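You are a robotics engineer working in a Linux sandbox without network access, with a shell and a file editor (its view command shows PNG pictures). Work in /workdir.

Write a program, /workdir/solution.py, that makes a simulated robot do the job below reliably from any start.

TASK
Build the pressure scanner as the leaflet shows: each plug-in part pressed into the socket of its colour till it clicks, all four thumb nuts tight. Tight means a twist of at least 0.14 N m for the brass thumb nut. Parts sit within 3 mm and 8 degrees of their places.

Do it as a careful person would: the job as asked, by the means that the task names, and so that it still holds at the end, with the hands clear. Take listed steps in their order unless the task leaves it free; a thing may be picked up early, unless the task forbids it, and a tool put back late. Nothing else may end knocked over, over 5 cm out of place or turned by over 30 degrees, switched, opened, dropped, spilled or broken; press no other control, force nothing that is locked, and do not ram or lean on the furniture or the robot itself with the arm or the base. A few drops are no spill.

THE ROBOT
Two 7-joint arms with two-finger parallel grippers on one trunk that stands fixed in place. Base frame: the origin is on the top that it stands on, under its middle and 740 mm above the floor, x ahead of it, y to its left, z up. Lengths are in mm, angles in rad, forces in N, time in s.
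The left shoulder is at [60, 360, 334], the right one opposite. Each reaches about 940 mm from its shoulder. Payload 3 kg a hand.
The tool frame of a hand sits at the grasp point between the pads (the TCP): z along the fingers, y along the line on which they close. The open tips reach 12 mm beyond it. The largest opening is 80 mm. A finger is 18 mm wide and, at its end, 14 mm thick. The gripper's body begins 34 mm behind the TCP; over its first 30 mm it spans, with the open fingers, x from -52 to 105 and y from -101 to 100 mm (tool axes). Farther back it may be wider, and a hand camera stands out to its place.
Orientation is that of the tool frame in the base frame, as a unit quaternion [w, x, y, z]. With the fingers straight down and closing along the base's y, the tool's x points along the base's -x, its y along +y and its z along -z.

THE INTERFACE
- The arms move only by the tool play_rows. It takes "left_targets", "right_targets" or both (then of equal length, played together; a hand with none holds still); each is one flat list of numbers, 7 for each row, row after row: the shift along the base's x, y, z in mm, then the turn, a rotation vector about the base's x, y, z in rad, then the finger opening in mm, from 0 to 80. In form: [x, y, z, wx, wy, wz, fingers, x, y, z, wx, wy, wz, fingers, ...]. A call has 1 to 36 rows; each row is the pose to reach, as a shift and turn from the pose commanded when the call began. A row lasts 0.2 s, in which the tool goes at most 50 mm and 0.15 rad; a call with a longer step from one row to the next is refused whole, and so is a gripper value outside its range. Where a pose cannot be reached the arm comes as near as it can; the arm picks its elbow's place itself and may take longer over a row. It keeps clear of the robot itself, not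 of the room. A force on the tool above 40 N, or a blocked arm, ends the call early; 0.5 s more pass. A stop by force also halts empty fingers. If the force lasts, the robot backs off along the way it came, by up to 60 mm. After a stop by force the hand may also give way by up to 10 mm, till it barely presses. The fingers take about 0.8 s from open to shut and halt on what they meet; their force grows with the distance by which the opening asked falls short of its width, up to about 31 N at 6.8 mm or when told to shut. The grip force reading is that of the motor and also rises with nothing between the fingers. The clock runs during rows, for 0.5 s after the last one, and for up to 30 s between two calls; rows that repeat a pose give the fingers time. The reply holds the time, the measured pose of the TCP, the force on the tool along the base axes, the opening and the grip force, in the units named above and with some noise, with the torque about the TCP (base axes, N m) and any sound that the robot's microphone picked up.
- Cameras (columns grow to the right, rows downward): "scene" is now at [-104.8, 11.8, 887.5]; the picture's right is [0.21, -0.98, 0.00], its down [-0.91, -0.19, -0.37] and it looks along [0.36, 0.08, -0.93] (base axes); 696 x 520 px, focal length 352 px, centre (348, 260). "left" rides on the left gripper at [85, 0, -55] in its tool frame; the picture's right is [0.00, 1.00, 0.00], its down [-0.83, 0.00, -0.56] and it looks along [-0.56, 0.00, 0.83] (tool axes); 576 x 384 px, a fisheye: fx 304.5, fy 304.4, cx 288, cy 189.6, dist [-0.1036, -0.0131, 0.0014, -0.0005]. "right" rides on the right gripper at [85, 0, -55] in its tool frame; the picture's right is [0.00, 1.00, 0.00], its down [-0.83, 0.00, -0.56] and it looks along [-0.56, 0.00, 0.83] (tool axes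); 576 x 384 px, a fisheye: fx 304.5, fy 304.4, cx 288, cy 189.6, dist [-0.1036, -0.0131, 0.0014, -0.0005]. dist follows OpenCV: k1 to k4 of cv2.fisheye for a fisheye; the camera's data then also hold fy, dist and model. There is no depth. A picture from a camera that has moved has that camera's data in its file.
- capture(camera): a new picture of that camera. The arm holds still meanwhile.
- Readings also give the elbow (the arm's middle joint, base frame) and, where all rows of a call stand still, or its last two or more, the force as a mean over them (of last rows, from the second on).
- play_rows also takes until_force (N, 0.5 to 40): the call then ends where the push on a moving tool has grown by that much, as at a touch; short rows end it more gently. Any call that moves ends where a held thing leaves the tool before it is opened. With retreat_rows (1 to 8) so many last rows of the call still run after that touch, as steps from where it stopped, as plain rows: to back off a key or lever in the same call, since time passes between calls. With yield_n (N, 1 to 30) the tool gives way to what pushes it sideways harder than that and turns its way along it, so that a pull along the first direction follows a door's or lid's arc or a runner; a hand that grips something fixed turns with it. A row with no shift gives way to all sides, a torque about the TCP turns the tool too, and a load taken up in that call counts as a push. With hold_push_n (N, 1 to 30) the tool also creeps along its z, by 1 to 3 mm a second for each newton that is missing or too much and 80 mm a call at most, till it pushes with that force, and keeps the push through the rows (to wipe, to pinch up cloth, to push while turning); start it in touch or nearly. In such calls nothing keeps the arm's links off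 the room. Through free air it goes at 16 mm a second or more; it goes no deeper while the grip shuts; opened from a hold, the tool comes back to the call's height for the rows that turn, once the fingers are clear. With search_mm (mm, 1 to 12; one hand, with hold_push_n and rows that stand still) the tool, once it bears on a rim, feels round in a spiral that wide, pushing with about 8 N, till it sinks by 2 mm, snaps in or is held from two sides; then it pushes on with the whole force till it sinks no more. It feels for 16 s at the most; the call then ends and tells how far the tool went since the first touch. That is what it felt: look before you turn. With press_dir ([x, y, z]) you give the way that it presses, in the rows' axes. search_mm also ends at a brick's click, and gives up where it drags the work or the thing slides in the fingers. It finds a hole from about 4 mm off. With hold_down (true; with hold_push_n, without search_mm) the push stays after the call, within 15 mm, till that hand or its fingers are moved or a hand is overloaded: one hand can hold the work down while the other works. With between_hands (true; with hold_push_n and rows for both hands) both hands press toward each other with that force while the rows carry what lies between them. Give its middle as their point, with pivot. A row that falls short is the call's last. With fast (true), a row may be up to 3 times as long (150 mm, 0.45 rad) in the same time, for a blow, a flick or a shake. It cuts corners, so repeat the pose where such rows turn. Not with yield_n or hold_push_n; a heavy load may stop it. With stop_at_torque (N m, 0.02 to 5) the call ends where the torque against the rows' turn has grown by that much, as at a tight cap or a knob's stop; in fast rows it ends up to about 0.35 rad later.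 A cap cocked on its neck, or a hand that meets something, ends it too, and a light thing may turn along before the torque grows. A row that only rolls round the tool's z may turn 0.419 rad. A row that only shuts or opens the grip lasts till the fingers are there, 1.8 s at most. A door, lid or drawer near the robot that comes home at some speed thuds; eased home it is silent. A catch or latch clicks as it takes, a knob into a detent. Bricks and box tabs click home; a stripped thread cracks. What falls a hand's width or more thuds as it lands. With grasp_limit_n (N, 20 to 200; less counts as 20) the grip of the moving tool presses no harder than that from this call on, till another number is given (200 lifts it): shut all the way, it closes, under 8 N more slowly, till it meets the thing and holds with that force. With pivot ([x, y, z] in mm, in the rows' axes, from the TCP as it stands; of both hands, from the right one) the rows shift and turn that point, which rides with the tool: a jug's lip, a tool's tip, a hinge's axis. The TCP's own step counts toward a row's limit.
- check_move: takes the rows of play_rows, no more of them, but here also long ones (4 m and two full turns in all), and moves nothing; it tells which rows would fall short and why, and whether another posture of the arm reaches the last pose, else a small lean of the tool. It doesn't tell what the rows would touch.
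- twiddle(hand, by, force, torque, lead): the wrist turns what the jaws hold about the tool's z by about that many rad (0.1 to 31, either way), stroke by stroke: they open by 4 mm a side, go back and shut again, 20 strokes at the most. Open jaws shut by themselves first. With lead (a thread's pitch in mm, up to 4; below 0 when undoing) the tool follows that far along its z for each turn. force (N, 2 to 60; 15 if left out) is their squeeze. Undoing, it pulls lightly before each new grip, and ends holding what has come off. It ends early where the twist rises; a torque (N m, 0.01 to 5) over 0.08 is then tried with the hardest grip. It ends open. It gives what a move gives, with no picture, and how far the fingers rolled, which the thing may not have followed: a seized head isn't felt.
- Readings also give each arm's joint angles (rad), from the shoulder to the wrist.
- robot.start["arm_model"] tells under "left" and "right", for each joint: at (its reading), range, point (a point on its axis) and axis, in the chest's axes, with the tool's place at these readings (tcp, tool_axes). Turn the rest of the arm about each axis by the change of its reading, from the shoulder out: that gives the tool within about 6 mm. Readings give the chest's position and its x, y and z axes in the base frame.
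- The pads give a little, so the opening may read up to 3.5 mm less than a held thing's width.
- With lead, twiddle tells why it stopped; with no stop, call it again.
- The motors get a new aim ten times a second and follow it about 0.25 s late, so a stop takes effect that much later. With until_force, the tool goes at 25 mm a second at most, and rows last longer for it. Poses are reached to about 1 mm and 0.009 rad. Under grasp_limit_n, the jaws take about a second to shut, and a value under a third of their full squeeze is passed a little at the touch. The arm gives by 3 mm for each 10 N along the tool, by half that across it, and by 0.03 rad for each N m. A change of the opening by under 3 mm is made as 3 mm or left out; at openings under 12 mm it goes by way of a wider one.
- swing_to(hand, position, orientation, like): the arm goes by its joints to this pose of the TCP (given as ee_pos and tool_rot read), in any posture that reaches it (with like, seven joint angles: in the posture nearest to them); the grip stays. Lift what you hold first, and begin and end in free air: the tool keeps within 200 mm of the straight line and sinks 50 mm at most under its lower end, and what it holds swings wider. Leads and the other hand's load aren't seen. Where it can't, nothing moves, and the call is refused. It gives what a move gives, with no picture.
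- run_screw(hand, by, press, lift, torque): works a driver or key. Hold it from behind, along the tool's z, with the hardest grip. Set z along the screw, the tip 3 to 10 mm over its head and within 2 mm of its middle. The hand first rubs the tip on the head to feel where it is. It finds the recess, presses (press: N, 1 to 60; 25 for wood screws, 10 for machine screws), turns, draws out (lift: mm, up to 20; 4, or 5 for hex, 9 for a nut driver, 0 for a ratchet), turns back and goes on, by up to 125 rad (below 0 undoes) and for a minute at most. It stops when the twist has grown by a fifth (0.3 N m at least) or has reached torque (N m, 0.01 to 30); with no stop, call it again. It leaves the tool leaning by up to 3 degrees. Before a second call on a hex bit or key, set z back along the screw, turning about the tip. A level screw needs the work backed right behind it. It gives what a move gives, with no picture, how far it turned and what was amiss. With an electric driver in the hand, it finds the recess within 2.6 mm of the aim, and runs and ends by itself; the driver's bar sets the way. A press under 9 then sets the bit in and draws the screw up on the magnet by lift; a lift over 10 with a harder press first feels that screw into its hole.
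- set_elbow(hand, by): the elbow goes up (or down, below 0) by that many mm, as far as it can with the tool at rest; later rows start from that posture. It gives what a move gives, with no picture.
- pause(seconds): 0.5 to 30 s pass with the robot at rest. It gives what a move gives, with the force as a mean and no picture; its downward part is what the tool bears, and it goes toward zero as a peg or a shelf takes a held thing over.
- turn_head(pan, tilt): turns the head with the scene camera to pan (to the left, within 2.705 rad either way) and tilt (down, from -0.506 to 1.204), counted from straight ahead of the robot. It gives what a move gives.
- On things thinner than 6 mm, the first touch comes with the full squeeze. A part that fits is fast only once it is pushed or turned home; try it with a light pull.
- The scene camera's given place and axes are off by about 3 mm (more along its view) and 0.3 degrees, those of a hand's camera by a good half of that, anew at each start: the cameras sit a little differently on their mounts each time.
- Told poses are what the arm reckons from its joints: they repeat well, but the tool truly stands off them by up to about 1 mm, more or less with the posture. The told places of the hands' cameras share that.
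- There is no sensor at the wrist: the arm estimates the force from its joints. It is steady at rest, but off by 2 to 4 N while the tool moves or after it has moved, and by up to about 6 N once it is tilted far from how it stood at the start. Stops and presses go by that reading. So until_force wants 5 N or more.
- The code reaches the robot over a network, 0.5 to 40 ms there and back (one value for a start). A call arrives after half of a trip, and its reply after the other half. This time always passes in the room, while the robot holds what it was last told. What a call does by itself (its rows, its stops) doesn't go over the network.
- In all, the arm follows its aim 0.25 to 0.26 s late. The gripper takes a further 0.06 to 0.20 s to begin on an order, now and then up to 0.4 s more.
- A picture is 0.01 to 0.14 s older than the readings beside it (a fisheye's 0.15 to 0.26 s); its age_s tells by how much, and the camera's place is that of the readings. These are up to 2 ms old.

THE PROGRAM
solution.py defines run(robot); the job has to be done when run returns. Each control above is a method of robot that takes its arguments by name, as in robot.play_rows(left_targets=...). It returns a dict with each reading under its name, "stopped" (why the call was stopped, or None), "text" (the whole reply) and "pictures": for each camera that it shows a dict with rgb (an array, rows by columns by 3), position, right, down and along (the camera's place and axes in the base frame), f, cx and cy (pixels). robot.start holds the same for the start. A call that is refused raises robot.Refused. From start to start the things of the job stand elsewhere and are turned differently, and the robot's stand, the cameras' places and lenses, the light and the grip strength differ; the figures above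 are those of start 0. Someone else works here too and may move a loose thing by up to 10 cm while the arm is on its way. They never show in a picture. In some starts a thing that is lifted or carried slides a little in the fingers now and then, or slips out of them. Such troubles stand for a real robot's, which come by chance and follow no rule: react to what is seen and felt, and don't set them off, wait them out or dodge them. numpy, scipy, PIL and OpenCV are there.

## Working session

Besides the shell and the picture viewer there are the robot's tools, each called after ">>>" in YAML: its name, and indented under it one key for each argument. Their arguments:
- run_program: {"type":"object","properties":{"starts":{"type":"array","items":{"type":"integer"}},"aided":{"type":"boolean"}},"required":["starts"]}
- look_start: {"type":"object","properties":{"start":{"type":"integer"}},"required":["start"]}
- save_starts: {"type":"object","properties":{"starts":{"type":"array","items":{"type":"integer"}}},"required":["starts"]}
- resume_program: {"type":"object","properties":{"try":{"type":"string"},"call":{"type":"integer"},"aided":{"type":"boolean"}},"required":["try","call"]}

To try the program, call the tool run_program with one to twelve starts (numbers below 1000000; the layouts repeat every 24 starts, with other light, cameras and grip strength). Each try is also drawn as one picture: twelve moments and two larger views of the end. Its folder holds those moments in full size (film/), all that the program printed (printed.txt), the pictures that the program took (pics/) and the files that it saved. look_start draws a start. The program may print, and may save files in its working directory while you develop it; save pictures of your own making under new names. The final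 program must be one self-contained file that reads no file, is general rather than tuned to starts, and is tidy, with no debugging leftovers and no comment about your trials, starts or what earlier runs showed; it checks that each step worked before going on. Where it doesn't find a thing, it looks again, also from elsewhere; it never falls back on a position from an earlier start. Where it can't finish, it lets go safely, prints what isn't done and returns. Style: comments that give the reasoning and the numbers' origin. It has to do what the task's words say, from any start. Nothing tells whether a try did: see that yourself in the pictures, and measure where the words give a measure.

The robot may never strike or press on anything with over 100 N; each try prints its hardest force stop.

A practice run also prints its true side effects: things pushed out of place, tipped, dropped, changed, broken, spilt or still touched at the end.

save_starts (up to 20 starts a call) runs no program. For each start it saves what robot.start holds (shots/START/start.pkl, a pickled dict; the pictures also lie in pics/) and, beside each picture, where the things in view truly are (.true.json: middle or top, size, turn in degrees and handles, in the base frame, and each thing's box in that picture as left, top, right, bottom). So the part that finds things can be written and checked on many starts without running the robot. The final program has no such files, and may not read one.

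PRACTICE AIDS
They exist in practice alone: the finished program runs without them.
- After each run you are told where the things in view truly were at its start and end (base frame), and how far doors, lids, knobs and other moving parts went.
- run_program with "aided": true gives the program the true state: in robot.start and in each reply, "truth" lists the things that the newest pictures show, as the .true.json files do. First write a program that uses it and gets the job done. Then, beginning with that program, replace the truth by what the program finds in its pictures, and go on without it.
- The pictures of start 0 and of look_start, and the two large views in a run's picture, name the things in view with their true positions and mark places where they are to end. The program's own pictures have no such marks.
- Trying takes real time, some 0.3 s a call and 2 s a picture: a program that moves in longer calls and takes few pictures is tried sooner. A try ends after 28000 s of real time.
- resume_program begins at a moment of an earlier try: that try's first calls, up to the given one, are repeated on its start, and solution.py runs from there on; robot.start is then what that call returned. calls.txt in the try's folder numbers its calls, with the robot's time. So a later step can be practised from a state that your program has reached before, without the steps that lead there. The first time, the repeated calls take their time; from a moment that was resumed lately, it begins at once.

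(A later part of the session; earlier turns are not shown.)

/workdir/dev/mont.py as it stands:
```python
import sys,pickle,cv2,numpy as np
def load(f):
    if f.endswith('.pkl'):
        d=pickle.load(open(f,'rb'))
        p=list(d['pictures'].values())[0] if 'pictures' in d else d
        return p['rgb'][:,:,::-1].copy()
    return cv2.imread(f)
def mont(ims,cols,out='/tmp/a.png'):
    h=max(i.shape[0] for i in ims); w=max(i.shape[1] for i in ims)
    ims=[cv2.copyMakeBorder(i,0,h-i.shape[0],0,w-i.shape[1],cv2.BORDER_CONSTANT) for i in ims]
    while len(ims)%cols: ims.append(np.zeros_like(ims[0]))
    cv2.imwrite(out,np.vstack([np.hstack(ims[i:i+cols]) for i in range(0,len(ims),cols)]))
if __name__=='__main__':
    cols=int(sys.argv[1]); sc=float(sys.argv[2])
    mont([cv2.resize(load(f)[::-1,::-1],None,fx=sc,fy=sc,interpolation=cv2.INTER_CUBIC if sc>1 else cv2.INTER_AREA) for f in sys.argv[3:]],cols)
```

```bash
cd /workdir && cat src/70_space.py src/75_lookout.py src/80_grasp.py
```

```text
# ---------------------------------------------------------------------------------------- space

CLUTTER = 28  # no small part, rail or holder on the table is taller
# The robot refuses to come nearer than this to an arm, or to an arm's foot.
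ARM_BERTH, FOOT_BERTH = 15, 33
PARKED = np.array([-0.8, -0.6, 0, 2.3, 0, 1.44, -0.4])  # high up and turned outward


def ball_distance(points, middles, radii):
    squares = np.square(points).sum(-1)[..., None] + np.square(middles).sum(-1)[..., None, :]
    squares -= 2 * points @ np.swapaxes(middles, -1, -2)
    return (np.sqrt(np.abs(squares)) - radii).min(-1)


def tightness(room, least, ample):
    """A cost for having only so much room: nothing when ample, 4 at the least, infinite below."""
    return np.where(room < least, np.inf, 4 * np.square(np.maximum(ample - room, 0) / (ample - least)))


class Space:
    """Knows what stands in the way, and takes the arms around it while the other one is parked."""

    def __init__(self, arms):
        self.arms = arms
        self.things = {}  # name: (shape, pose) of the large things
        self.floor = CLUTTER  # travelling hands stay above this
        self.mishaps = []  # (arm, tool pose) that were tried in vain

    def other(self, arm):
        return self.arms[arm is self.arms[0]]

    def things_but(self, name):
        return [thing for key, thing in self.things.items() if key != name]

    def distance(self, points, but=None):
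        """How far points are from the large things."""
        nearest = np.full(points.shape[:-1], np.inf)
        for shape, pose in self.things_but(but):
            local = (points - pose[:3, 3]) @ pose[:3, :3]
            room = box_distance(local, *shape.bounds)
            close = room < 90  # farther off, the bounds tell enough
            room[close] = np.min([box_distance(local[close], *box) for box in shape.solids], 0)
            nearest = np.minimum(nearest, room)
        return nearest

    def arm_clearance(self, arm, joints, others=PARKED):
        """For each posture, the least room round the arm's links and between hand and robot."""
        balls, radii, inner_links = arm.chain.balls(joints), BALLS[:, 4], BALLS[:, 0] < 2
        hand = placed(arm.chain.links(joints)[:, -1], hand_points(OPEN / 2)[::-3])
        chain = self.other(arm).chain
        # A ball of 125 mm, 70 mm behind the TCP, holds the other hand with its camera.
        other = np.vstack([chain.balls(others), placed(chain.links(others)[-1], -70 * Z[None])]), np.append(radii, 125)
        outer = balls[:, ~inner_links]
        rooms = [np.minimum(self.distance(outer), outer[..., 2] - CLUTTER) - radii[~inner_links],
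                 body_distance(outer, ARM_BERTH) - radii[~inner_links],
                 body_distance(hand, FOOT_BERTH),
                 ball_distance(balls, *other) - radii - ARM_BERTH,
                 ball_distance(hand, *other) - ARM_BERTH,
                 ball_distance(hand, balls[:, inner_links], radii[inner_links]) - ARM_BERTH]
        return np.hstack(rooms).min(1)

    def clearance(self, arm, joints, others=PARKED):
        """For each posture in free air, the least room round arm, hand and load."""
        hand = placed(arm.chain.links(joints)[:, -1], np.vstack([hand_points(arm.gap), arm.load]))
        room = np.minimum(self.distance(hand), hand[..., 2] - self.floor).min(1)
        return np.minimum(room, self.arm_clearance(arm, joints, others))

    def reach(self, arm, tools):
        """A posture for each tool pose, and a cost for how awkward it is to get there."""
        joints, strain = arm.chain.solve(tools)
        cost = strain + tightness(self.arm_clearance(arm, joints), 4, 30)
        # Where the easiest posture is cramped, the elbow may swing aside.
        cramped = np.flatnonzero(cost > strain + 0.5)
        others = arm.chain.postures(tools[cramped], joints[cramped, 6:] + [-0.8, -0.5, -0.25, 0.25, 0.5, 0.8])
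        costs = arm.chain.strain(others)
        usable = costs < cost[cramped, None]
        costs[usable] += tightness(self.arm_clearance(arm, others[usable]), 4, 30)
        for index, postures, options in zip(cramped, others, costs):
            if options.min() < cost[index]:
                joints[index], cost[index] = postures[options.argmin()], options.min()
        cost += 0.2 * np.abs(joints - arm.joints).max(1) + self.is_parked(arm)
        for tried in (tool for who, tool in self.mishaps if who is arm):
            difference = (tools - tried)[:, :3] / [0.4, 0.4, 0.4, 30]
            cost += 6 * np.exp(-np.square(difference).sum((1, 2)))
        return joints, cost

    def route(self, arm, goal):
        """Postures to swing through: the shortest roomy way by some stops above its two ends."""
        stops, others = [arm.joints, goal], self.other(arm).joints
        for end in stops[:2]:
            tools = shifted(arm.chain.links(end)[-1], grid([0, 120, -100], [0], [60, 170]))
            postures, strain = arm.chain.solve(tools, end)
            stops += [*postures[np.isfinite(strain)], [end[0] + end[2], -0.1, 0, 2, 0, 1.24, end[6]]]
        stops = np.array(stops)
        rooms = self.clearance(arm, stops[:2], others)

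        def narrowness(a, b):
            leg = np.linspace(stops[a], stops[b], math.ceil(np.abs(stops[b] - stops[a]).max() / 0.04) + 2)
            # Where a leg starts or ends in a narrow place, it only must not get narrower.
            ample = min([25] + [rooms[end] for end in (a, b) if end < 2])
            return float(tightness(self.clearance(arm, leg, others).min(), min(8, ample - 3), ample))

        # A* search, which judges a leg's narrowness only when its turn comes.
        queue, reached = [(0, 0, True, [0])], set()
        while queue:
            outlook, cost, judged, way = heapq.heappop(queue)
            if way[-1] in reached or cost == np.inf:
                continue
            if not judged:
                extra = narrowness(*way[-2:])
                heapq.heappush(queue, (outlook + extra, cost + extra, True, way))
            elif way[-1] == 1:
                return stops[way[1:]]
            else:
                reached.add(way[-1])
                for index, stop in enumerate(stops):
                    onward = cost + np.abs(stop - stops[way[-1]]).max() + 0.3 * (index != 1)
                    heapq.heappush(queue, (onward + np.abs(stop - goal).max(), onward, False, [*way, index]))
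        raise Setback("there is no free way for the arm")

    def travel(self, arm, goal):
        if goal is not PARKED:
            self.park(self.other(arm))
        try:
            for joints in self.route(arm, goal):
                if arm.swing(joints):
                    raise Setback("the arm was stopped on its way")
        except Setback:
            self.mishaps.append((arm, arm.chain.links(goal)[-1]))
            raise

    def is_parked(self, arm):
        return np.abs(arm.joints - PARKED).max() < 0.3

    def park(self, arm):
        if not self.is_parked(arm):
            self.travel(arm, PARKED)

    def go_to_best(self, arms, tools, costs=0.0):
        """Takes one of the arms to the best of the tool poses in free air; returns which to which."""
        options = []
        for arm in arms:
            joints, effort = self.reach(arm, tools)
            total = costs + effort + tightness(self.clearance(arm, joints), 6, 25)
            options.append((total.min(), arm, total.argmin(), joints[total.argmin()]))
        cost, arm, index, joints = min(options, key=lambda option: option[0])
        if not np.isfinite(cost):
            raise Setback("there is no room for the hand")
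        self.travel(arm, joints)
        return arm, index


# ------------------------------------------------------------------------------- looking around

# From 410 mm up, above the leaflet, these views overlap on all of the table that the arms reach.
SURVEY = {"right": [(170, -520), (430, -420), (430, -120), (170, -170)],
          "left": [(400, 400), (430, 130), (170, 170)]}
PLUMB = 0.6  # the hand's pitch at which its camera looks straight down
STRAY = 130  # a part may have been moved by 10 cm, or have tumbled about as far


class Lookout:
    """Finds things with the hand cameras."""

    def __init__(self, space):
        self.space = space
        self.overview = []  # the views of the last survey
        self.work = BASE  # the base with all that is built on it
        self.loose_boards = [SENSOR_BOARD, LOGGER_BOARD]
        self.hint = None  # where the wanted part was last seen or let go
        self.emptied = []  # where parts were taken from since the survey
        self.duds = []  # (name, place) where such a part was sought in vain

    def look_at(self, target, reach, pitches, arms=None, yaws=circle(16), away_from=None):
        """A view of the target from that far off, best with the first of the hand's pitches."""
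        choices = grid(yaws, pitches)
        axes = hand_axes(*choices.T)
        eyes = target - reach * axes @ CAMERA[:3, 2]
        costs = 2 * np.abs(choices[:, 1] - pitches[0])
        if away_from is not None:
            costs += 30 * np.maximum(unit(eyes - target) @ unit(away_from - target) - 0.83, 0)
        sight = np.linspace(target, eyes, 12)[4:]
        costs[np.minimum(self.space.distance(sight), body_distance(sight)).min(0) < 10] = np.inf
        tools = pose_of(eyes - axes @ CAMERA[:3, 3], axes)
        return self.space.go_to_best(arms or self.space.arms, tools, costs)[0].look()

    def first_survey(self):
        """The same as survey, while the leaflet's place and the cameras' quirks are unknown."""
        self.space.floor = 275  # the leaflet is 265 high
        for arm in self.space.arms:
            arm.move(shifted(arm.aim, max(340 - arm.aim[2, 3], 0) * Z))
            arm.move(shifted(arm.aim, min(540 - arm.aim[0, 3], 0) * X))  # away from the wall
        self.survey()
        self.space.floor = CLUTTER

    def survey(self, offset=np.zeros(3)):
        """Looks over the whole table and places the large things."""
        overview = []
        for arm in self.space.arms:
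            views = [self.look_at([x, y, 0] + offset, 410, [PLUMB], [arm], [-0.3, 0, 0.3]) for x, y in SURVEY[arm.side]]
            if arm.table is None:
                arm.mount, arm.table = find_mount(views), table_tone(views)
                for view in views:
                    view.pose, view.table = view.told @ arm.mount, arm.table
            overview += views
        self.overview, self.emptied = overview, []
        leaflet = find_leaflet(overview)
        self.space.things["leaflet"] = LEAFLET, leaflet
        for kind in [self.work, *self.loose_boards]:
            self.place_large(kind, overview, (0, -500), (650, 500))
        if BASE.name not in self.space.things:
            raise Setback("the base is not to be seen")
        # A wall runs behind the leaflet. To the left lies another kit with a leaflet of its own.
        wall, left = leaflet[0, 3] + 210, self.base_pose[1, 3] + 450
        room = Shape(2000).block((wall + 500, 0), (1000, 4000), 0, 2000, None)
        room.block((700, left + 500), (1000, 1000), 0, 60, None).block((900, left + 600), (1000, 1000), 0, 270, None)
        self.space.things["room"] = room, np.eye(4)

    @property
    def base_pose(self):
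        return self.space.things[BASE.name][1]

    def place_large(self, kind, views, low, high):
        """Seeks the base or a board between two corners and notes its pose; tells if it did."""
        places, clearness = spots(kind, views, self.space.things_but(kind.name), low, high, [12, 40])
        for place in places[np.argsort(-clearness)[:3]]:
            match = locate(kind, sorted(views, key=lambda view: np.linalg.norm(view.eye - place))[:3], place)
            if match.quality > kind.least:
                self.space.things[kind.name] = kind.shape, match.pose
                return True
        return False

    def candidates(self, kind, views, low, high, heights, near=None):
        """Spots of the kind, the likeliest first."""
        places, clearness = spots(kind, views, self.space.things_but(kind.name), low, high, heights)
        for name, dud in self.duds:
            clearness -= 0.25 * (name == kind.name) * (np.linalg.norm((places - dud)[:, :2], axis=1) < 12)
        if near is not None:
            clearness -= np.minimum(np.linalg.norm((places - near)[:, :2], axis=1) / 100, 0.3)
        return list(places[np.argsort(-clearness)])

    def inspect(self, kind, spot):
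        """Looks closely, from two sides, for a part at or near a spot; returns its Match or None."""
        reach = 230 if kind.large else 185
        # A part on the work does not stand out against its like there, so it is sought right at the spot.
        on_work = [spot] * bool(self.space.distance(spot[None], kind.name)[0] < 15 and spot is self.hint)
        for _ in range(2):
            aim, above = spot, self.look_at(spot, reach, [PLUMB, 0.3, 0.9, 0])
            around = on_work + self.candidates(kind, [above], spot - STRAY, spot + STRAY, [spot[2]], spot)
            if not around:
                self.duds.append((kind.name, aim))
                return None
            spot = around[0]
            if np.linalg.norm(spot - aim) < 40:
                break
            self.duds.append((kind.name, aim))
        views = [above, self.look_at(spot, reach - 20, [0, 0.3, PLUMB, 0.9], away_from=above.eye)]
        span = 4 * kind.patch
        for place in on_work + self.candidates(kind, views, spot - span, spot + span, spread(6, 72, 6), spot)[:2]:
            match = locate(kind, views, place)
            core = placed(match.pose, np.add([kind.pinch], (4.5, 0, -3)))  # inside it, clear of any bore
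            if match.quality > kind.least and self.space.distance(core, kind.name)[0] > 0.5:
                return match
        self.duds.append((kind.name, spot))
        return None

    def find(self, kind):
        """The Match of a loose part of this kind. Surveys the table anew, from elsewhere, if need be."""
        for effort in range(4):
            if effort:
                self.survey(40 * rotation(2.1 * effort * Z)[1])
            # The kit's parts lie nearer to its base than the other kit does, unless they strayed.
            middle, spare = self.base_pose[1, 3], 60 * effort
            corners = (-120, middle - 600 - spare), (650, middle + 420 + spare)
            places = [place for place in self.candidates(kind, self.overview, *corners, [12, 20, 45][:2 + effort])
                      if all(np.linalg.norm((place - gone)[:2]) > 12 for gone in self.emptied)]
            if self.hint is not None:
                places.insert(0, self.hint)
            for place in places[:3 + effort]:
                match, self.hint = self.inspect(kind, place), None
                if match:
                    self.hint = centre_of(kind, match.pose)
                    return match
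        raise Impasse(f"no {kind.name} is to be found")


# ------------------------------------------------------------------------------------- grasping

PINCH = 6  # the pads bear best this far beyond the TCP
RISE = 50  # the hand hovers this far above a grasp, which lifts a part over the CLUTTER
# Near the table the hand pitches only so far, before its camera or its other side touches.
LOWEST_PITCH, HIGHEST_PITCH = -0.56, 0.86
PITCHES = (0, 0.22, -0.22, 0.45, -0.4, 0.65, LOWEST_PITCH, HIGHEST_PITCH)
ROCKING = 0.2  # a part let go this far from upright rocks onto its foot; it topples from 0.38 on
DETOUR = 6  # the cost of having to lay a part down and grip it again


class Grasp(typing.NamedTuple):
    kind: Kind
    hold: np.ndarray  # the part's pose in the tool frame
    width: float
    opening: float
    pitch: float  # the hand's pitch for laying the part down, as nearly upright as may be
    square: bool  # whether the part can be fitted as it is held
    cost: float


def grasps(kind, pose):
    """All ways to grip a part at this pose, the plainest first, without regard to what is near."""
    upright = pose[2, 2] > 0.9
    sides = [(hand_axes(heading), kind.widths[int(abs(math.cos(heading)) > 0.5)], kind.pinch)
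             for heading in circle(kind.turns if kind.round and upright else 4)]
    if not upright:  # it may also be taken by its ends, though only to move it
        sides += [(rotation(turn * math.pi / 2 * X), kind.shape.bounds[1, 2], kind.shape.middle) for turn in (-1, 1)]
    body = min(kind.shape.solids, key=lambda box: box_distance(kind.pinch - 2 * Z, *box))
    top = placed(pose, grid(*body.T))[:, 2].max()
    found = []
    for axes, width, pinch in sides:
        heights = (pose[:3, :3] @ axes)[2]
        if not width or abs(heights[1]) > 0.75:
            continue
        by_ends = abs(axes[2, 1]) > 0.5
        for lean in PITCHES:
            pitch = lean if upright else math.remainder(lean + math.atan2(-heights[0], -heights[2]), 2 * math.pi)
            # Laid down, it is so many quarter turns from upright; the fewer the better.
            quarters = [round(pitch / (math.pi / 2))]
            if not by_ends:
                quarters += [k for k in (-1, 0, 1)
                             if LOWEST_PITCH - ROCKING < pitch - k * math.pi / 2 < HIGHEST_PITCH + ROCKING]
            left = min(quarters, key=abs)
            laying = np.clip(pitch - left * math.pi / 2, LOWEST_PITCH, HIGHEST_PITCH)
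            square = upright and lean == 0
            cost = 2 * abs(lean) + DETOUR * (0 if square else 2.2 if by_ends else 1 + abs(left))
            tool = pose @ pose_of(pinch, axes @ rotation(pitch * Y)) @ pose_of(-PINCH * Z)
            lowest = placed(tool, hand_points(width + 8))[:, 2].min()
            for rise, slide, spare in grid([0, 3, 6, 10], [0, -4, 4], [8, 5]):
                lift = rise + max(1.5 - lowest, 0)
                if not rise or (top - lowest - lift >= 4.4 and not kind.large):  # the pads must overlap it
                    moved = shifted(tool, lift * Z + slide * unit(np.cross(tool[:3, 1], Z)))
                    found.append(Grasp(kind, inverse(moved) @ pose, width, width + spare, laying, square,
                                       cost + 0.3 * rise + 0.3 * abs(slide) + 0.2 * (8 - spare)))
    return sorted(found, key=lambda grasp: grasp.cost)


class Clutter:
    """Tells from pictures where a hand would meet the small things on the table.

    What is seen against the bare table is free air, and so is what lies above the foam or a rail
    against which it is seen. Things of known shape are left out: they are avoided by that shape.
    """

    UNSEEN = 1e4

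    def __init__(self, views, things):
        self.views, self.ceilings = views, []
        for view in views:
            shades = view.shades
            ceiling = np.select([shades["table"] > 0.5, shades["pink"] > 0.3, shades["black"] > 0.1],
                                [0, 12.5, 14.5], CLUTTER).astype(np.float32)
            ceiling = cv2.morphologyEx(ceiling, cv2.MORPH_OPEN, np.ones((3, 3)))  # rims mix two shades
            ceiling = np.dstack([ceiling, cv2.dilate(ceiling, np.ones((7, 7)))])
            for shape, pose in things:
                paint(ceiling, view, pose, shape.solids, (self.UNSEEN, self.UNSEEN))
            ceiling[view.open < 1] = self.UNSEEN
            self.ceilings.append(ceiling)

    def cost(self, hands):
        """For each set of points: a high cost for those in something, a low one for those close by."""
        low = hands[..., 2] < CLUTTER
        ceiling = np.min([sample(ceiling, view.project(hands[low]).round())
                          for view, ceiling in zip(self.views, self.ceilings)], 0)
        depth = np.zeros(low.shape + (2,))
        depth[low] = np.clip((ceiling - hands[low][:, 2:]) / 4, 0, 1) * (ceiling < self.UNSEEN)
        return np.sqrt(depth.sum(1)) @ [2.5, 0.4]


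def hands_at(tools, openings):
    closed, per_mm = hand_points(0), hand_points(1) - hand_points(0)
    return placed(tools, closed + np.multiply.outer(openings, per_mm))


def fittings(space, grasp, seat):
    """The tool poses that put a part held like this on its seat, with a cost for lack of room."""
    tools = seat @ level_pose(0 * Z, circle(grasp.kind.turns)) @ inverse(grasp.hold)
    hands = hands_at(tools, grasp.width + 5)
    around = space.distance(hands, BASE.name).min(1)
    return tools, tightness(space.distance(hands).min(1), 0, 6) / 2 + tightness(around, 3, 25)


def choose_grasp(space, kind, match, seat):
    """The best Grasp for a part, with the arm for it and that arm's posture above the part."""
    options = grasps(kind, match.pose)
    clutter = Clutter(match.views, [(kind.shape, match.pose), *space.things_but("room")])

    @functools.lru_cache(maxsize=None)
    def fitting_cost(arm, heading):
        hold = inverse(pose_of(kind.pinch + PINCH * Z, hand_axes(heading)))
        width = kind.widths[int(abs(math.cos(heading)) > 0.5)]
        tools, costs = fittings(space, options[0]._replace(hold=hold, width=width), seat)
        return (costs + space.reach(arm, tools)[1]).min()

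    best = (np.inf,)
    for start in range(0, len(options), 100):
        batch = options[start:start + 100]
        if batch[0].cost + 1 > best[0]:
            break
        tools = match.pose @ inverse(np.array([grasp.hold for grasp in batch]))
        hands = hands_at(tools, np.array([grasp.opening for grasp in batch]))
        costs = np.array([grasp.cost for grasp in batch]) + clutter.cost(hands)
        # The fingers may come close to things; the rest of the hand is known less well.
        room = space.distance(hands, kind.name) * np.where(hand_points(0)[:, 2] > -10, 3, 1)
        costs += tightness(room.min(1), 2, 15)
        for arm in space.arms:
            joints, effort = space.reach(arm, above(tools, RISE))
            total = costs + np.maximum(effort, space.reach(arm, tools)[1])
            for index in np.flatnonzero(total < best[0]):
                grasp, cost = batch[index], total[index]
                if grasp.square:
                    onward = fitting_cost(arm, 0 if kind.round else round(yaw_of(grasp.hold) + math.pi, 2)) / 2
                    grasp, cost = grasp._replace(square=onward < np.inf), cost + min(onward, DETOUR + 1)
                if cost < best[0]:
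                    best = cost, grasp, arm, joints[index]
    if best[0] == np.inf:
        raise Setback(f"no hand can get at the {kind.name}")
    return best[1:]


def above(tools, height):
    """Tool poses raised as steeply as may be without moving the pads sideways."""
    closing = tools[..., :3, 1]
    return shifted(tools, height * unit(Z - closing[..., 2:] * closing))


def layings(lookout, arm):
    """Tool poses that lay the held part on a clear piece of the table, and their costs."""
    grasp, views = arm.held, lookout.overview
    xs, ys = np.arange(0, 640, 5), np.arange(-800, 600, 5)
    bare = plan_view(views, [view.shades["table"] for view in views], xs, ys, 5) > 0.6
    room = 5 * cv2.distanceTransform(np.pad(bare, 1).astype(np.uint8), cv2.DIST_L2, 5)[1:-1:5, 1:-1:5].ravel()
    places = grid(xs[::5], ys[::5], [0])
    room = np.minimum(room, lookout.space.distance(places)) - np.abs(grasp.kind.shape.bounds[:, :2]).max()
    outward = places - arm.chain.shoulder * [1, 1, 0]
    # The arm is at its handiest some 420 mm from its shoulder.
    costs = tightness(room, 10, 70) + np.square((np.linalg.norm(outward, axis=1) - 420) / 120)
    costs += tightness(np.minimum(body_distance(places + 60 * Z), lookout.space.distance(places + 90 * Z)), 30, 130)
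    costs += np.linalg.norm(places - arm.tool[:3, 3], axis=1) / 400
    chosen, swivel = np.repeat(np.argsort(costs)[:20], 12), np.tile(circle(12), 20)
    axes = hand_axes(np.arctan2(outward[chosen, 1], outward[chosen, 0]) + swivel, grasp.pitch)
    tools = on_table(grasp.kind, pose_of(places[chosen], axes @ grasp.hold[:3, :3])) @ inverse(grasp.hold)
    # If it stays lying, its head should point toward the arm, which has to lean that way to take it.
    away = 1 + (tools[:, :3, :3] @ grasp.hold[:3, 2] * unit(outward[chosen])).sum(1)
    hands = hands_at(tools, grasp.width + 12)
    lift = np.maximum(1.5 - hands[..., 2:].min(1), 0) * Z
    return shifted(tools, lift), costs[chosen] + 3 * away + Clutter(views, []).cost(hands + lift[:, None])
```

```bash
cd /workdir && cat dev/hooks.py dev/mk.sh dev/sub.py dev/lg dev/lib.py dev/t_grasp.py; ls; ls runs 2>/dev/null | tail -20
```

```text
# ---- development hooks
import pickle, traceback
np.set_printoptions(precision=1, suppress=True, linewidth=200)
_L = open('log.txt', 'w'); _S = {'n': 0, 'calls': 0, 'job': None}
def log(*a):
    j = _S['job']; print(f"{j.link.readings['time'] if j else 0:6.1f} c{_S['calls']}", *a, file=_L, flush=True)
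def fp(P): return f"{P[:3,3]} yaw {math.degrees(yaw_of(P)):.0f} tilt {math.degrees(math.acos(np.clip(P[2,2],-1,1))):.1f}"
def wrap(owner, name, after=None, before=None):
    f = globals()[name] if owner is None else getattr(owner, name)
    def g(*a, **k):
        if before: before(*a, **k)
        try: r = f(*a, **k)
        except Exception as e:
            if not getattr(e, 'logged', 0): e.logged = 1; log('!!', name, type(e).__name__, str(e)[:200])
            raise
        if after: after(r, *a, **k)
        return r
    globals().__setitem__(name, g) if owner is None else setattr(owner, name, g)
def _call(r, link, control, **k):
    _S['calls'] += 1; R = link.readings; side = k.get('hand') or ('left' if 'left_targets' in k else 'right')
    o = {a: b for a, b in k.items() if a in ('until_force', 'hold_push_n', 'search_mm', 'stop_at_torque')}
    log('   .', control[:5], side[0], np.array(R[side + '_ee_pos']), 'F', np.array(R[side + '_force']), 'gap', R[side + '_finger_gap'], o or '', r and 'STOP ' + str(r)[:110] or '', R.get('heard') and 'HEARD ' + str(R['heard']) or '')
wrap(Link, 'call', _call)
_vi = View.__init__
def _init(self, picture, gap, *a): _vi(self, picture, gap, *a); self.raw = picture, gap
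View.__init__ = _init
def _look(v, arm):
    _S['calls'] += 1; _S['n'] += 1; v.n = _S['n']; j = _S['job']
    pickle.dump(dict(picture=v.raw[0], gap=v.raw[1], side=arm.side, mount=arm.mount, table=arm.table, truth=_S.get('truth'), done=len(STEPS)-len(j.to_do), joints={a.side: a.joints for a in j.space.arms},
                     things={k: p for k, (s, p) in j.space.things.items()}, hold=arm.held and arm.held.hold), open(f'v{v.n:03d}.pkl', 'wb'))
    log('  view', v.n, arm.side, v.eye)
wrap(Arm, 'look', _look)
wrap(Job, '__init__', lambda r, j, robot: _S.update(job=j))
wrap(None, 'rest_fit', lambda m, k, g, vs: log('  fit', k.name, [v.n for v in vs], f'q{m.quality:.2f} e{m.edges:.2f} c{m.colours:.2f}', fp(m.pose), _err(k, m.pose)))
def _err(k, P):
    t = _true(k, P); return f"ERR {centre_of(k, P) - t['centre']} tilt {t['tilt']}" if t else ''
wrap(None, 'choose_grasp', lambda r, *a: log('GRASP', r[1].side, f'cost {r[0].cost:.1f} square {r[0].square} lay {r[0].pitch:.2f} open {r[0].opening}', fp(a[2].pose @ inverse(r[0].hold)), 'room', a[0].arm_clearance(r[1], r[2][None])))
wrap(Job, 'install', before=lambda j, k, p: log('STEP', len(STEPS) - len(j.to_do), k.name, p))
_M = []
wrap(Match, '__init__', lambda r, m, *a, **k: (_M.append(m), _M.__delitem__(slice(0, -8))))
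def _q(m): return f'q{m.quality:.2f} e{m.edges:.2f} c{m.colours:.2f}'
wrap(Job, 'see_work', lambda r, j, v, s: log('  work', r, _q(best_of(_M[-3:])), fp(best_of(_M[-3:]).pose), _err(BASE, best_of(_M[-3:]).pose)))
def _true(kind, pose):
    c = centre_of(kind, pose); T = [t for t in _S.get('truth') or [] if kind.name.split()[0] in t['name']]
    return min(T, key=lambda t: np.linalg.norm(t['centre'] - c)) if T else None
def _hold(v, j):
    k = j.arm.held.kind
    def d(P): return f"{(P @ np.append(k.pinch,1) - _S['h'] @ np.append(k.pinch,1))[:3]} {np.degrees(turn_between(_S['h'], P))}"
    s = best_of(_M[-4:]); t = _true(k, v.tool @ _S['h'])
    log('  hold', k.name, 'ADOPTED' if j.arm.held.hold is not _S['h'] else '', _q(s), d(inverse(v.tool) @ s.pose), t and f"TRUE {(t['centre'] - centre_of(k, v.tool @ _S['h'])) @ v.tool[:3, :3]} tilt {t['tilt']}")
wrap(Job, 'see_hold', _hold, lambda j: _S.update(h=j.arm.held and j.arm.held.hold))
wrap(Job, 'insert', lambda r, j, k, t, d: log('  INSERTED off', j.arm.tool[:3, 3] - t[:3, 3]), lambda j, k, t, d: log('  insert at', fp(t)))
wrap(Job, 'is_seated', lambda r, j, k, p, place: distance(p, j.seat(place)) < 15 and log('  seated', r, _q(_M[-1]), fp(inverse(j.seat(place)) @ p)))
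for _n in ('pick', 'lay_down', 'fit', 'tighten', 'check_fitted', 'line_up', 'screw_on'): wrap(Job, _n)
wrap(Job, 'twist_home', lambda r, *a: log('  twist_home', r))
def _state(r, j, *a):
    pickle.dump(dict(left=len(j.to_do) - 1, base=j.lookout.base_pose), open('state.pkl', 'wb')); log('DONE', a[0].name)
wrap(Job, 'add_to_work', _state)
_run = run
SKIP = 0
def run(robot):
    cap = robot.capture
    class R:
        def __getattr__(self, n): return getattr(robot, n)
        def capture(self, **k):
            r = cap(**k); _S['truth'] = r.get('truth'); return r
    if SKIP:
        def skip(r, j, robot):
            j.space.things['base'] = BASE.shape, pose_of([2000, 0, 0])
            for _ in range(SKIP): j.add_to_work(*j.to_do.pop(0))
        wrap(Job, '__init__', skip)
    try: _run(R())
    except Exception: log(traceback.format_exc()); raise
    log('END')
_print = print
def print(*a, **k):
    if 'file' in k: return _print(*a, **k)
    log('PRINT', *a)
    if a != _S.get('last'): _print(*a)
    _S['last'] = a
cd /workdir; cat src/*.py dev/hooks.py > solution.py; for l in "$@"; do echo "$l" >> solution.py; done; python3 -c "import solution" && rm -f log.txt
def sub(f,a,b):
    import glob
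    f=glob.glob(f'/workdir/src/{f}*')[0] if isinstance(f,int) else f
    s=open(f).read(); assert s.count(a)==1,(f,a,s.count(a)); open(f,'w').write(s.replace(a,b))
def between(f,a,b,new):
    """Replaces from the start of a up to the start of b (or the end)."""
    import glob
    f=glob.glob(f'/workdir/src/{f}*')[0] if isinstance(f,int) else f
    s=open(f).read(); assert s.count(a)==1,(f,a,s.count(a)); i=s.index(a); k=s.index(b,i+1) if b else len(s); open(f,'w').write(s[:i]+new+s[k:])
#!/usr/bin/env python3
# lg RUN [from_call to_call] [-a all calls] [-g regex]
import sys,re,glob
a=sys.argv[1:]; al='-a' in a; a=[x for x in a if x!='-a']; g=None
if '-g' in a: i=a.index('-g'); g=a[i+1]; del a[i:i+2]
ds=sorted(glob.glob('/workdir/runs/'+(a[0].replace('_','_start') if '_' in a[0] else a[0]+'_*')),key=lambda d:int(d.split('start')[1])); lo,hi=(int(a[1]),int(a[2])) if len(a)>2 else (0,1e9)
for d in ds:
  for l in open(d+'/log.txt'):
    m=re.match(r'\s*[\d.]+ c(\d+) (.*)',l)
    if not m:
        if not g: print(l.rstrip())
        continue
    c,t=int(m.group(1)),m.group(2)
    if not lo<=c<=hi: continue
    if g:
        if not re.search(g,t): continue
    elif not al and (t.startswith('  view') or t.startswith('PRINT') or (t.startswith('   .') and 'STOP' not in t and 'HEARD' not in t)): continue
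    t=re.sub(r'stopped in row \d+ \(\w+ hand\): ','',t).replace('the force on the tool changed by as much as was asked','touch').replace("{'until_force': 6}",'uf'); t=re.sub(r'; the commanded po.*?(?= HEARD|$)','',t)
    print((d.split('start')[1]+':' if len(ds)>1 else '')+f'c{c}',re.sub(r'\[ ','[',re.sub(' +',' ',t)).strip()[:190])
import os; os.environ["OPENBLAS_NUM_THREADS"]=os.environ["OMP_NUM_THREADS"]="1"
import sys,glob,pickle,json,os
sys.path.insert(0,'/workdir/dev')
from mont import mont
for _f in sorted(glob.glob('/workdir/src/*.py')): exec(compile(open(_f).read(),_f,'exec'))
np.set_printoptions(precision=2,suppress=True,linewidth=170)
def pic(f):
    d=pickle.load(open(f,'rb')); return list(d['pictures'].values())[0]
def overlay(v,items,sc=3,crop=None,pad=12,size=None):
    pts=[v.outline(s,p)[1] for s,p in items]
    allp=np.vstack(pts) if pts else np.zeros((0,2))
    H,W=v.rgb.shape[:2]
    if crop is None or not len(allp): x0,y0,x1,y1=0,0,W,H
    else:
        c=(allp.min(0)+allp.max(0))/2; h=(allp.max(0)-allp.min(0))/2+pad
        if size: h[:]=h.max()
        x0,y0=np.maximum(c-h,0).astype(int); x1,y1=np.minimum(c+h,[W,H]).astype(int)
    if size: sc=size/max(x1-x0,y1-y0)
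    im=cv2.resize(np.clip(v.rgb[y0:y1,x0:x1,::-1],0,255).astype(np.uint8),None,fx=sc,fy=sc,interpolation=cv2.INTER_CUBIC)
    for k,P in enumerate(pts):
        for x,y in P: cv2.circle(im,(int(((x-x0+.5)*sc-.5)*16),int(((y-y0+.5)*sc-.5)*16)),14,[(255,0,255),(255,255,0),(0,255,255)][k%3],-1,cv2.LINE_AA,4)
    return im
RUNS={int(d.split('start')[1]):d for d in sorted(glob.glob('/workdir/runs/02[1-3]_start*')) if os.path.exists(d+'/truth.pkl')}
_m={}
def raw(f):
    r=pickle.load(open(f,'rb')); side=list(r['pictures'])[0]; return r,side
def mounts(d):
    if d not in _m:
        if not os.path.exists(d+'/mounts.pk'):
            rs=[raw(f) for f in sorted(glob.glob(d+'/survey*.pkl'))]
            vs={s:[View(r['pictures'][s],80) for r,k in rs if k==s] for s in('left','right')}
            pickle.dump({s:(find_mount(v),table_tone(v)) for s,v in vs.items()},open(d+'/mounts.pk','wb'))
        _m[d]=pickle.load(open(d+'/mounts.pk','rb'))
    return _m[d]
def view(f):
    r,side=raw(f); return View(r['pictures'][side],r['gap'],*mounts(os.path.dirname(f))[side])
def truth_of(d):
    out=[]
    for f in sorted(glob.glob(d+'/survey*.pkl')):
        for t in raw(f)[0]['truth']:
            if not any(t['name']==u['name'] and np.linalg.norm(np.subtract(t['centre'],u['centre']))<5 for u in out): out.append(t)
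    return out
def short(n):
    return {'scanner base':'base','sensor board':'sensor board','logger board':'logger board','brass thumb nut':'nut','steel spacer':'spacer','controller module':'controller','terminal block':'terminal'}.get(n,n.split()[0])
KIND={'base':BASE,'sensor board':SENSOR_BOARD,'logger board':LOGGER_BOARD,'nut':NUT,'spacer':SPACER,'controller':CONTROLLER,'terminal':TERMINAL,**{k.name.split()[0]:k for k,_ in STEPS[1:5]}}
import multiprocessing as mp
cv2.setNumThreads(1)
def pmap(f,J):
    with mp.Pool(2) as p: return p.map(f,list(J),1)
def rd(run): return run if os.path.isdir(run) else sorted(glob.glob(f'/workdir/runs/{run}'.replace('_','_start')))[-1]
def vd(run,n): return pickle.load(open(f'{rd(run)}/v{n:03d}.pkl','rb'))
def V(run,n):
    d=vd(run,n)
    if d['table'] is None:
        vs=[View(vd(run,k)['picture'],80) for k in range(1,8) if vd(run,k)['side']==d['side']]; d['mount'],d['table']=find_mount(vs),table_tone(vs)
    v=View(d['picture'],d['gap'],d['mount'],d['table']); v.n=n; return v
def job_at(run,n):
    """The job's state at view n."""
    d=vd(run,n); st=pickle.load(open('/workdir/shots/0/start.pkl','rb'))
    class R: start=st
    j=Job(R)
    for a in j.space.arms:
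        q=st[a.side+'_joint angles']=d['joints'][a.side]; T=a.chain.links(q)[-1]; st[a.side+'_ee_pos']=T[:3,3]; st[a.side+'_tool_rot']=np.roll(Rotation.from_matrix(T[:3,:3]).as_quat(),1); a.aim=a.tool
    st[d['side']+'_finger_gap']=d['gap']; j.arm=[a for a in j.space.arms if a.side==d['side']][0]
    it=iter([V(run,k) for k in range(1,8)]); la=j.lookout.look_at; j.lookout.look_at=lambda *a,**k: next(it)
    for a in j.space.arms: a.table=0
    j.lookout.survey(); j.lookout.look_at=la
    for _ in range(d.get('done',0)): j.add_to_work(*j.to_do.pop(0))
    for k in list(j.space.things):
        if k in d['things']: j.space.things[k]=j.space.things[k][0],d['things'][k]
        elif d['things']: del j.space.things[k]
    return j
def parts_of_clearance(self,arm,joints,others=PARKED):
    balls, radii, inner_links = arm.chain.balls(joints), BALLS[:, 4], BALLS[:, 0] < 2
    hand = placed(arm.chain.links(joints)[:, -1], hand_points(OPEN / 2)[::-3]); chain = self.other(arm).chain
    other = np.vstack([chain.balls(others), placed(chain.links(others)[-1], -70 * Z[None])]), np.append(radii, 125)
    outer = balls[:, ~inner_links]
    for n,r in dict(things=self.distance(outer)-radii[~inner_links],floor=outer[..., 2] - CLUTTER - radii[~inner_links],bb=body_distance(outer, ARM_BERTH) - radii[~inner_links],hb=body_distance(hand, FOOT_BERTH),bo=ball_distance(balls, *other) - radii - ARM_BERTH,ho=ball_distance(hand, *other) - ARM_BERTH,hs=ball_distance(hand, balls[:, inner_links], radii[inner_links]) - ARM_BERTH,ht=self.distance(hand)).items(): print(n,r.min(1).round(0),r.argmin(1))
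import re
def vn(run,c):
    return [int(m.group(2)) for m in re.finditer(r' c(\d+) +view (\d+)',open(rd(run)+'/log.txt').read()) if int(m.group(1))<=c][-1]
def kind_at(run,n): return STEPS[vd(run,n)['done']][0]
def vote_img(v,shape,pose,sc=1.4,verbose=True):
    im=cv2.resize(np.clip(v.rgb[...,::-1],0,255).astype(np.uint8),None,fx=sc,fy=sc,interpolation=cv2.INTER_CUBIC)
    up=shape.faces[:,3:6]@pose[2,:3]>.55; sh=np.where(up,shape.faces[:,8],shape.faces[:,9]).astype(int)
    ar=shape.areas_seen(((v.eye_in(pose)-shape.middle)@DIRECTIONS.T).argmax()); px=v.project(placed(pose,shape.faces[:,:3])); op=sample(v.open,px)*v.within(px)
    p2=px.copy(); p2[:,1]+=384*sh; vo=sample(v.votes,p2); ok=(ar>0)&(op>.5)
    for (x,y),w in zip(px[ok],vo[ok]): cv2.circle(im,(int((x+.5)*sc),int((y+.5)*sc)),1,(255,255,0) if w>0 else (255,0,255),-1)
    if verbose: print({list(SHADES)[k]:(int(ar[ok&(sh==k)].sum()),round(float(np.average(vo[ok&(sh==k)],weights=ar[ok&(sh==k)])),2)) for k in np.unique(sh[ok])})
    return im
def events(pat,runs):
    out=[]
    for d in sorted(sum((glob.glob(f'/workdir/runs/{r}_*') for r in runs),[])):
        n=0
        for l in open(d+'/log.txt'):
            m=re.search(r' view (\d+)',l)
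            if m: n=int(m.group(1))
            elif re.search(pat,l): out.append((d,n,l.strip()))
    return out
def tag(d): return os.path.basename(d).replace('start','')
def crop_at(im,v,pts,sc,pad=15,size=260):
    p=v.project(pts)*sc; c=(p.min(0)+p.max(0))/2; h=int((p.max(0)-p.min(0)).max()/2+pad*sc)
    return cv2.resize(cv2.getRectSubPix(im,(2*h,2*h),tuple(map(float,c))),(size,size),interpolation=cv2.INTER_AREA)
def label(im,t): cv2.putText(im,t,(3,14),0,.45,(255,255,255),1,cv2.LINE_AA); return im
exec(open('/workdir/dev/lib.py').read())
def space_of(s):
    st=pickle.load(open(f'/workdir/shots/{s}/start.pkl','rb'))
    class R: start=st
    st['left_joint angles']=st['right_joint angles']=PARKED
    j=Job(R); j.space.things=dict(zip(['leaflet','base','sensor board','logger board'],zip([LEAFLET,BASE.shape,SENSOR_BOARD.shape,LOGGER_BOARD.shape],pickle.load(open(RUNS[s]+'/things.pk','rb')))))
    return j
def job(a):
    s,f=a; vs=[view(g) for g in sorted(glob.glob(f[:-5]+'?.pkl'))]; n=os.path.basename(f); big=n[:4] in('sens','logg'); c=vs[0].eye+(230 if big else 190)*vs[0].pose[:3,2]
    t=min(raw(f)[0]['truth'],key=lambda t:np.linalg.norm(t['centre']-c)); k=KIND[short(t['name'])]
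    m=locate(k,vs,np.array(t['centre'])); j=space_of(s); t0=time.time(); place=[p for kk,p in STEPS if kk.name==k.name][0]
    try: g,arm,q=choose_grasp(j.space,k,m,j.seat(place))
    except Setback as e: print(s,k.name,t['centre'],e); return
    T=m.pose@inverse(g.hold); cl=Clutter(vs,[(k.shape,m.pose),*j.space.things_but('room')]).cost(hands_at(T[None],g.opening))[0]
    o=''
    if not g.square:
        j.lookout.overview=[view(f) for f in sorted(glob.glob(RUNS[s]+'/survey*.pkl'))]; arm.held=g; j.link.readings[arm.side+'_ee_pos']=T[:3,3]
        ts,cs=layings(j.lookout,arm); cs=cs+j.space.reach(arm,ts)[1]; P=ts[cs.argmin()]@g.hold; o=f'lay at {P[:3,3].round()} tilt {np.degrees(np.arccos(min(P[2,2],1))):.0f} low {placed(P,k.shape.points)[:,2].min():.1f} c{cs.min():.1f}'
    if g.cost>0 or cl>0: print(s,k.name,t['centre'],t['tilt'],arm.side,f'cost {g.cost:.1f} sq {g.square} lay {g.pitch:.2f} lean {np.degrees(np.arccos(-T[2,2])):.0f} z {T[2,3]:.0f} clutter {cl:.1f} room {j.space.arm_clearance(arm,q[None])[0]:.0f} {time.time()-t0:.1f}s',o,flush=True)
pmap(job,[(s,f) for s,d in RUNS.items() for f in sorted(glob.glob(d+'/*_a.pkl')) if os.path.basename(f)[:4] not in('scan',)])
dev
pics
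runs
shots
solution.py
src
start0
022_start4
022_start5
022_start6
022_start7
022_start8
022_start9
023_start9
024_start1
024_start5
025_start5
026_start1
026_start2
026_start5
026_start6
027_start1
027_start13
027_start19
027_start2
027_start5
027_start6
```

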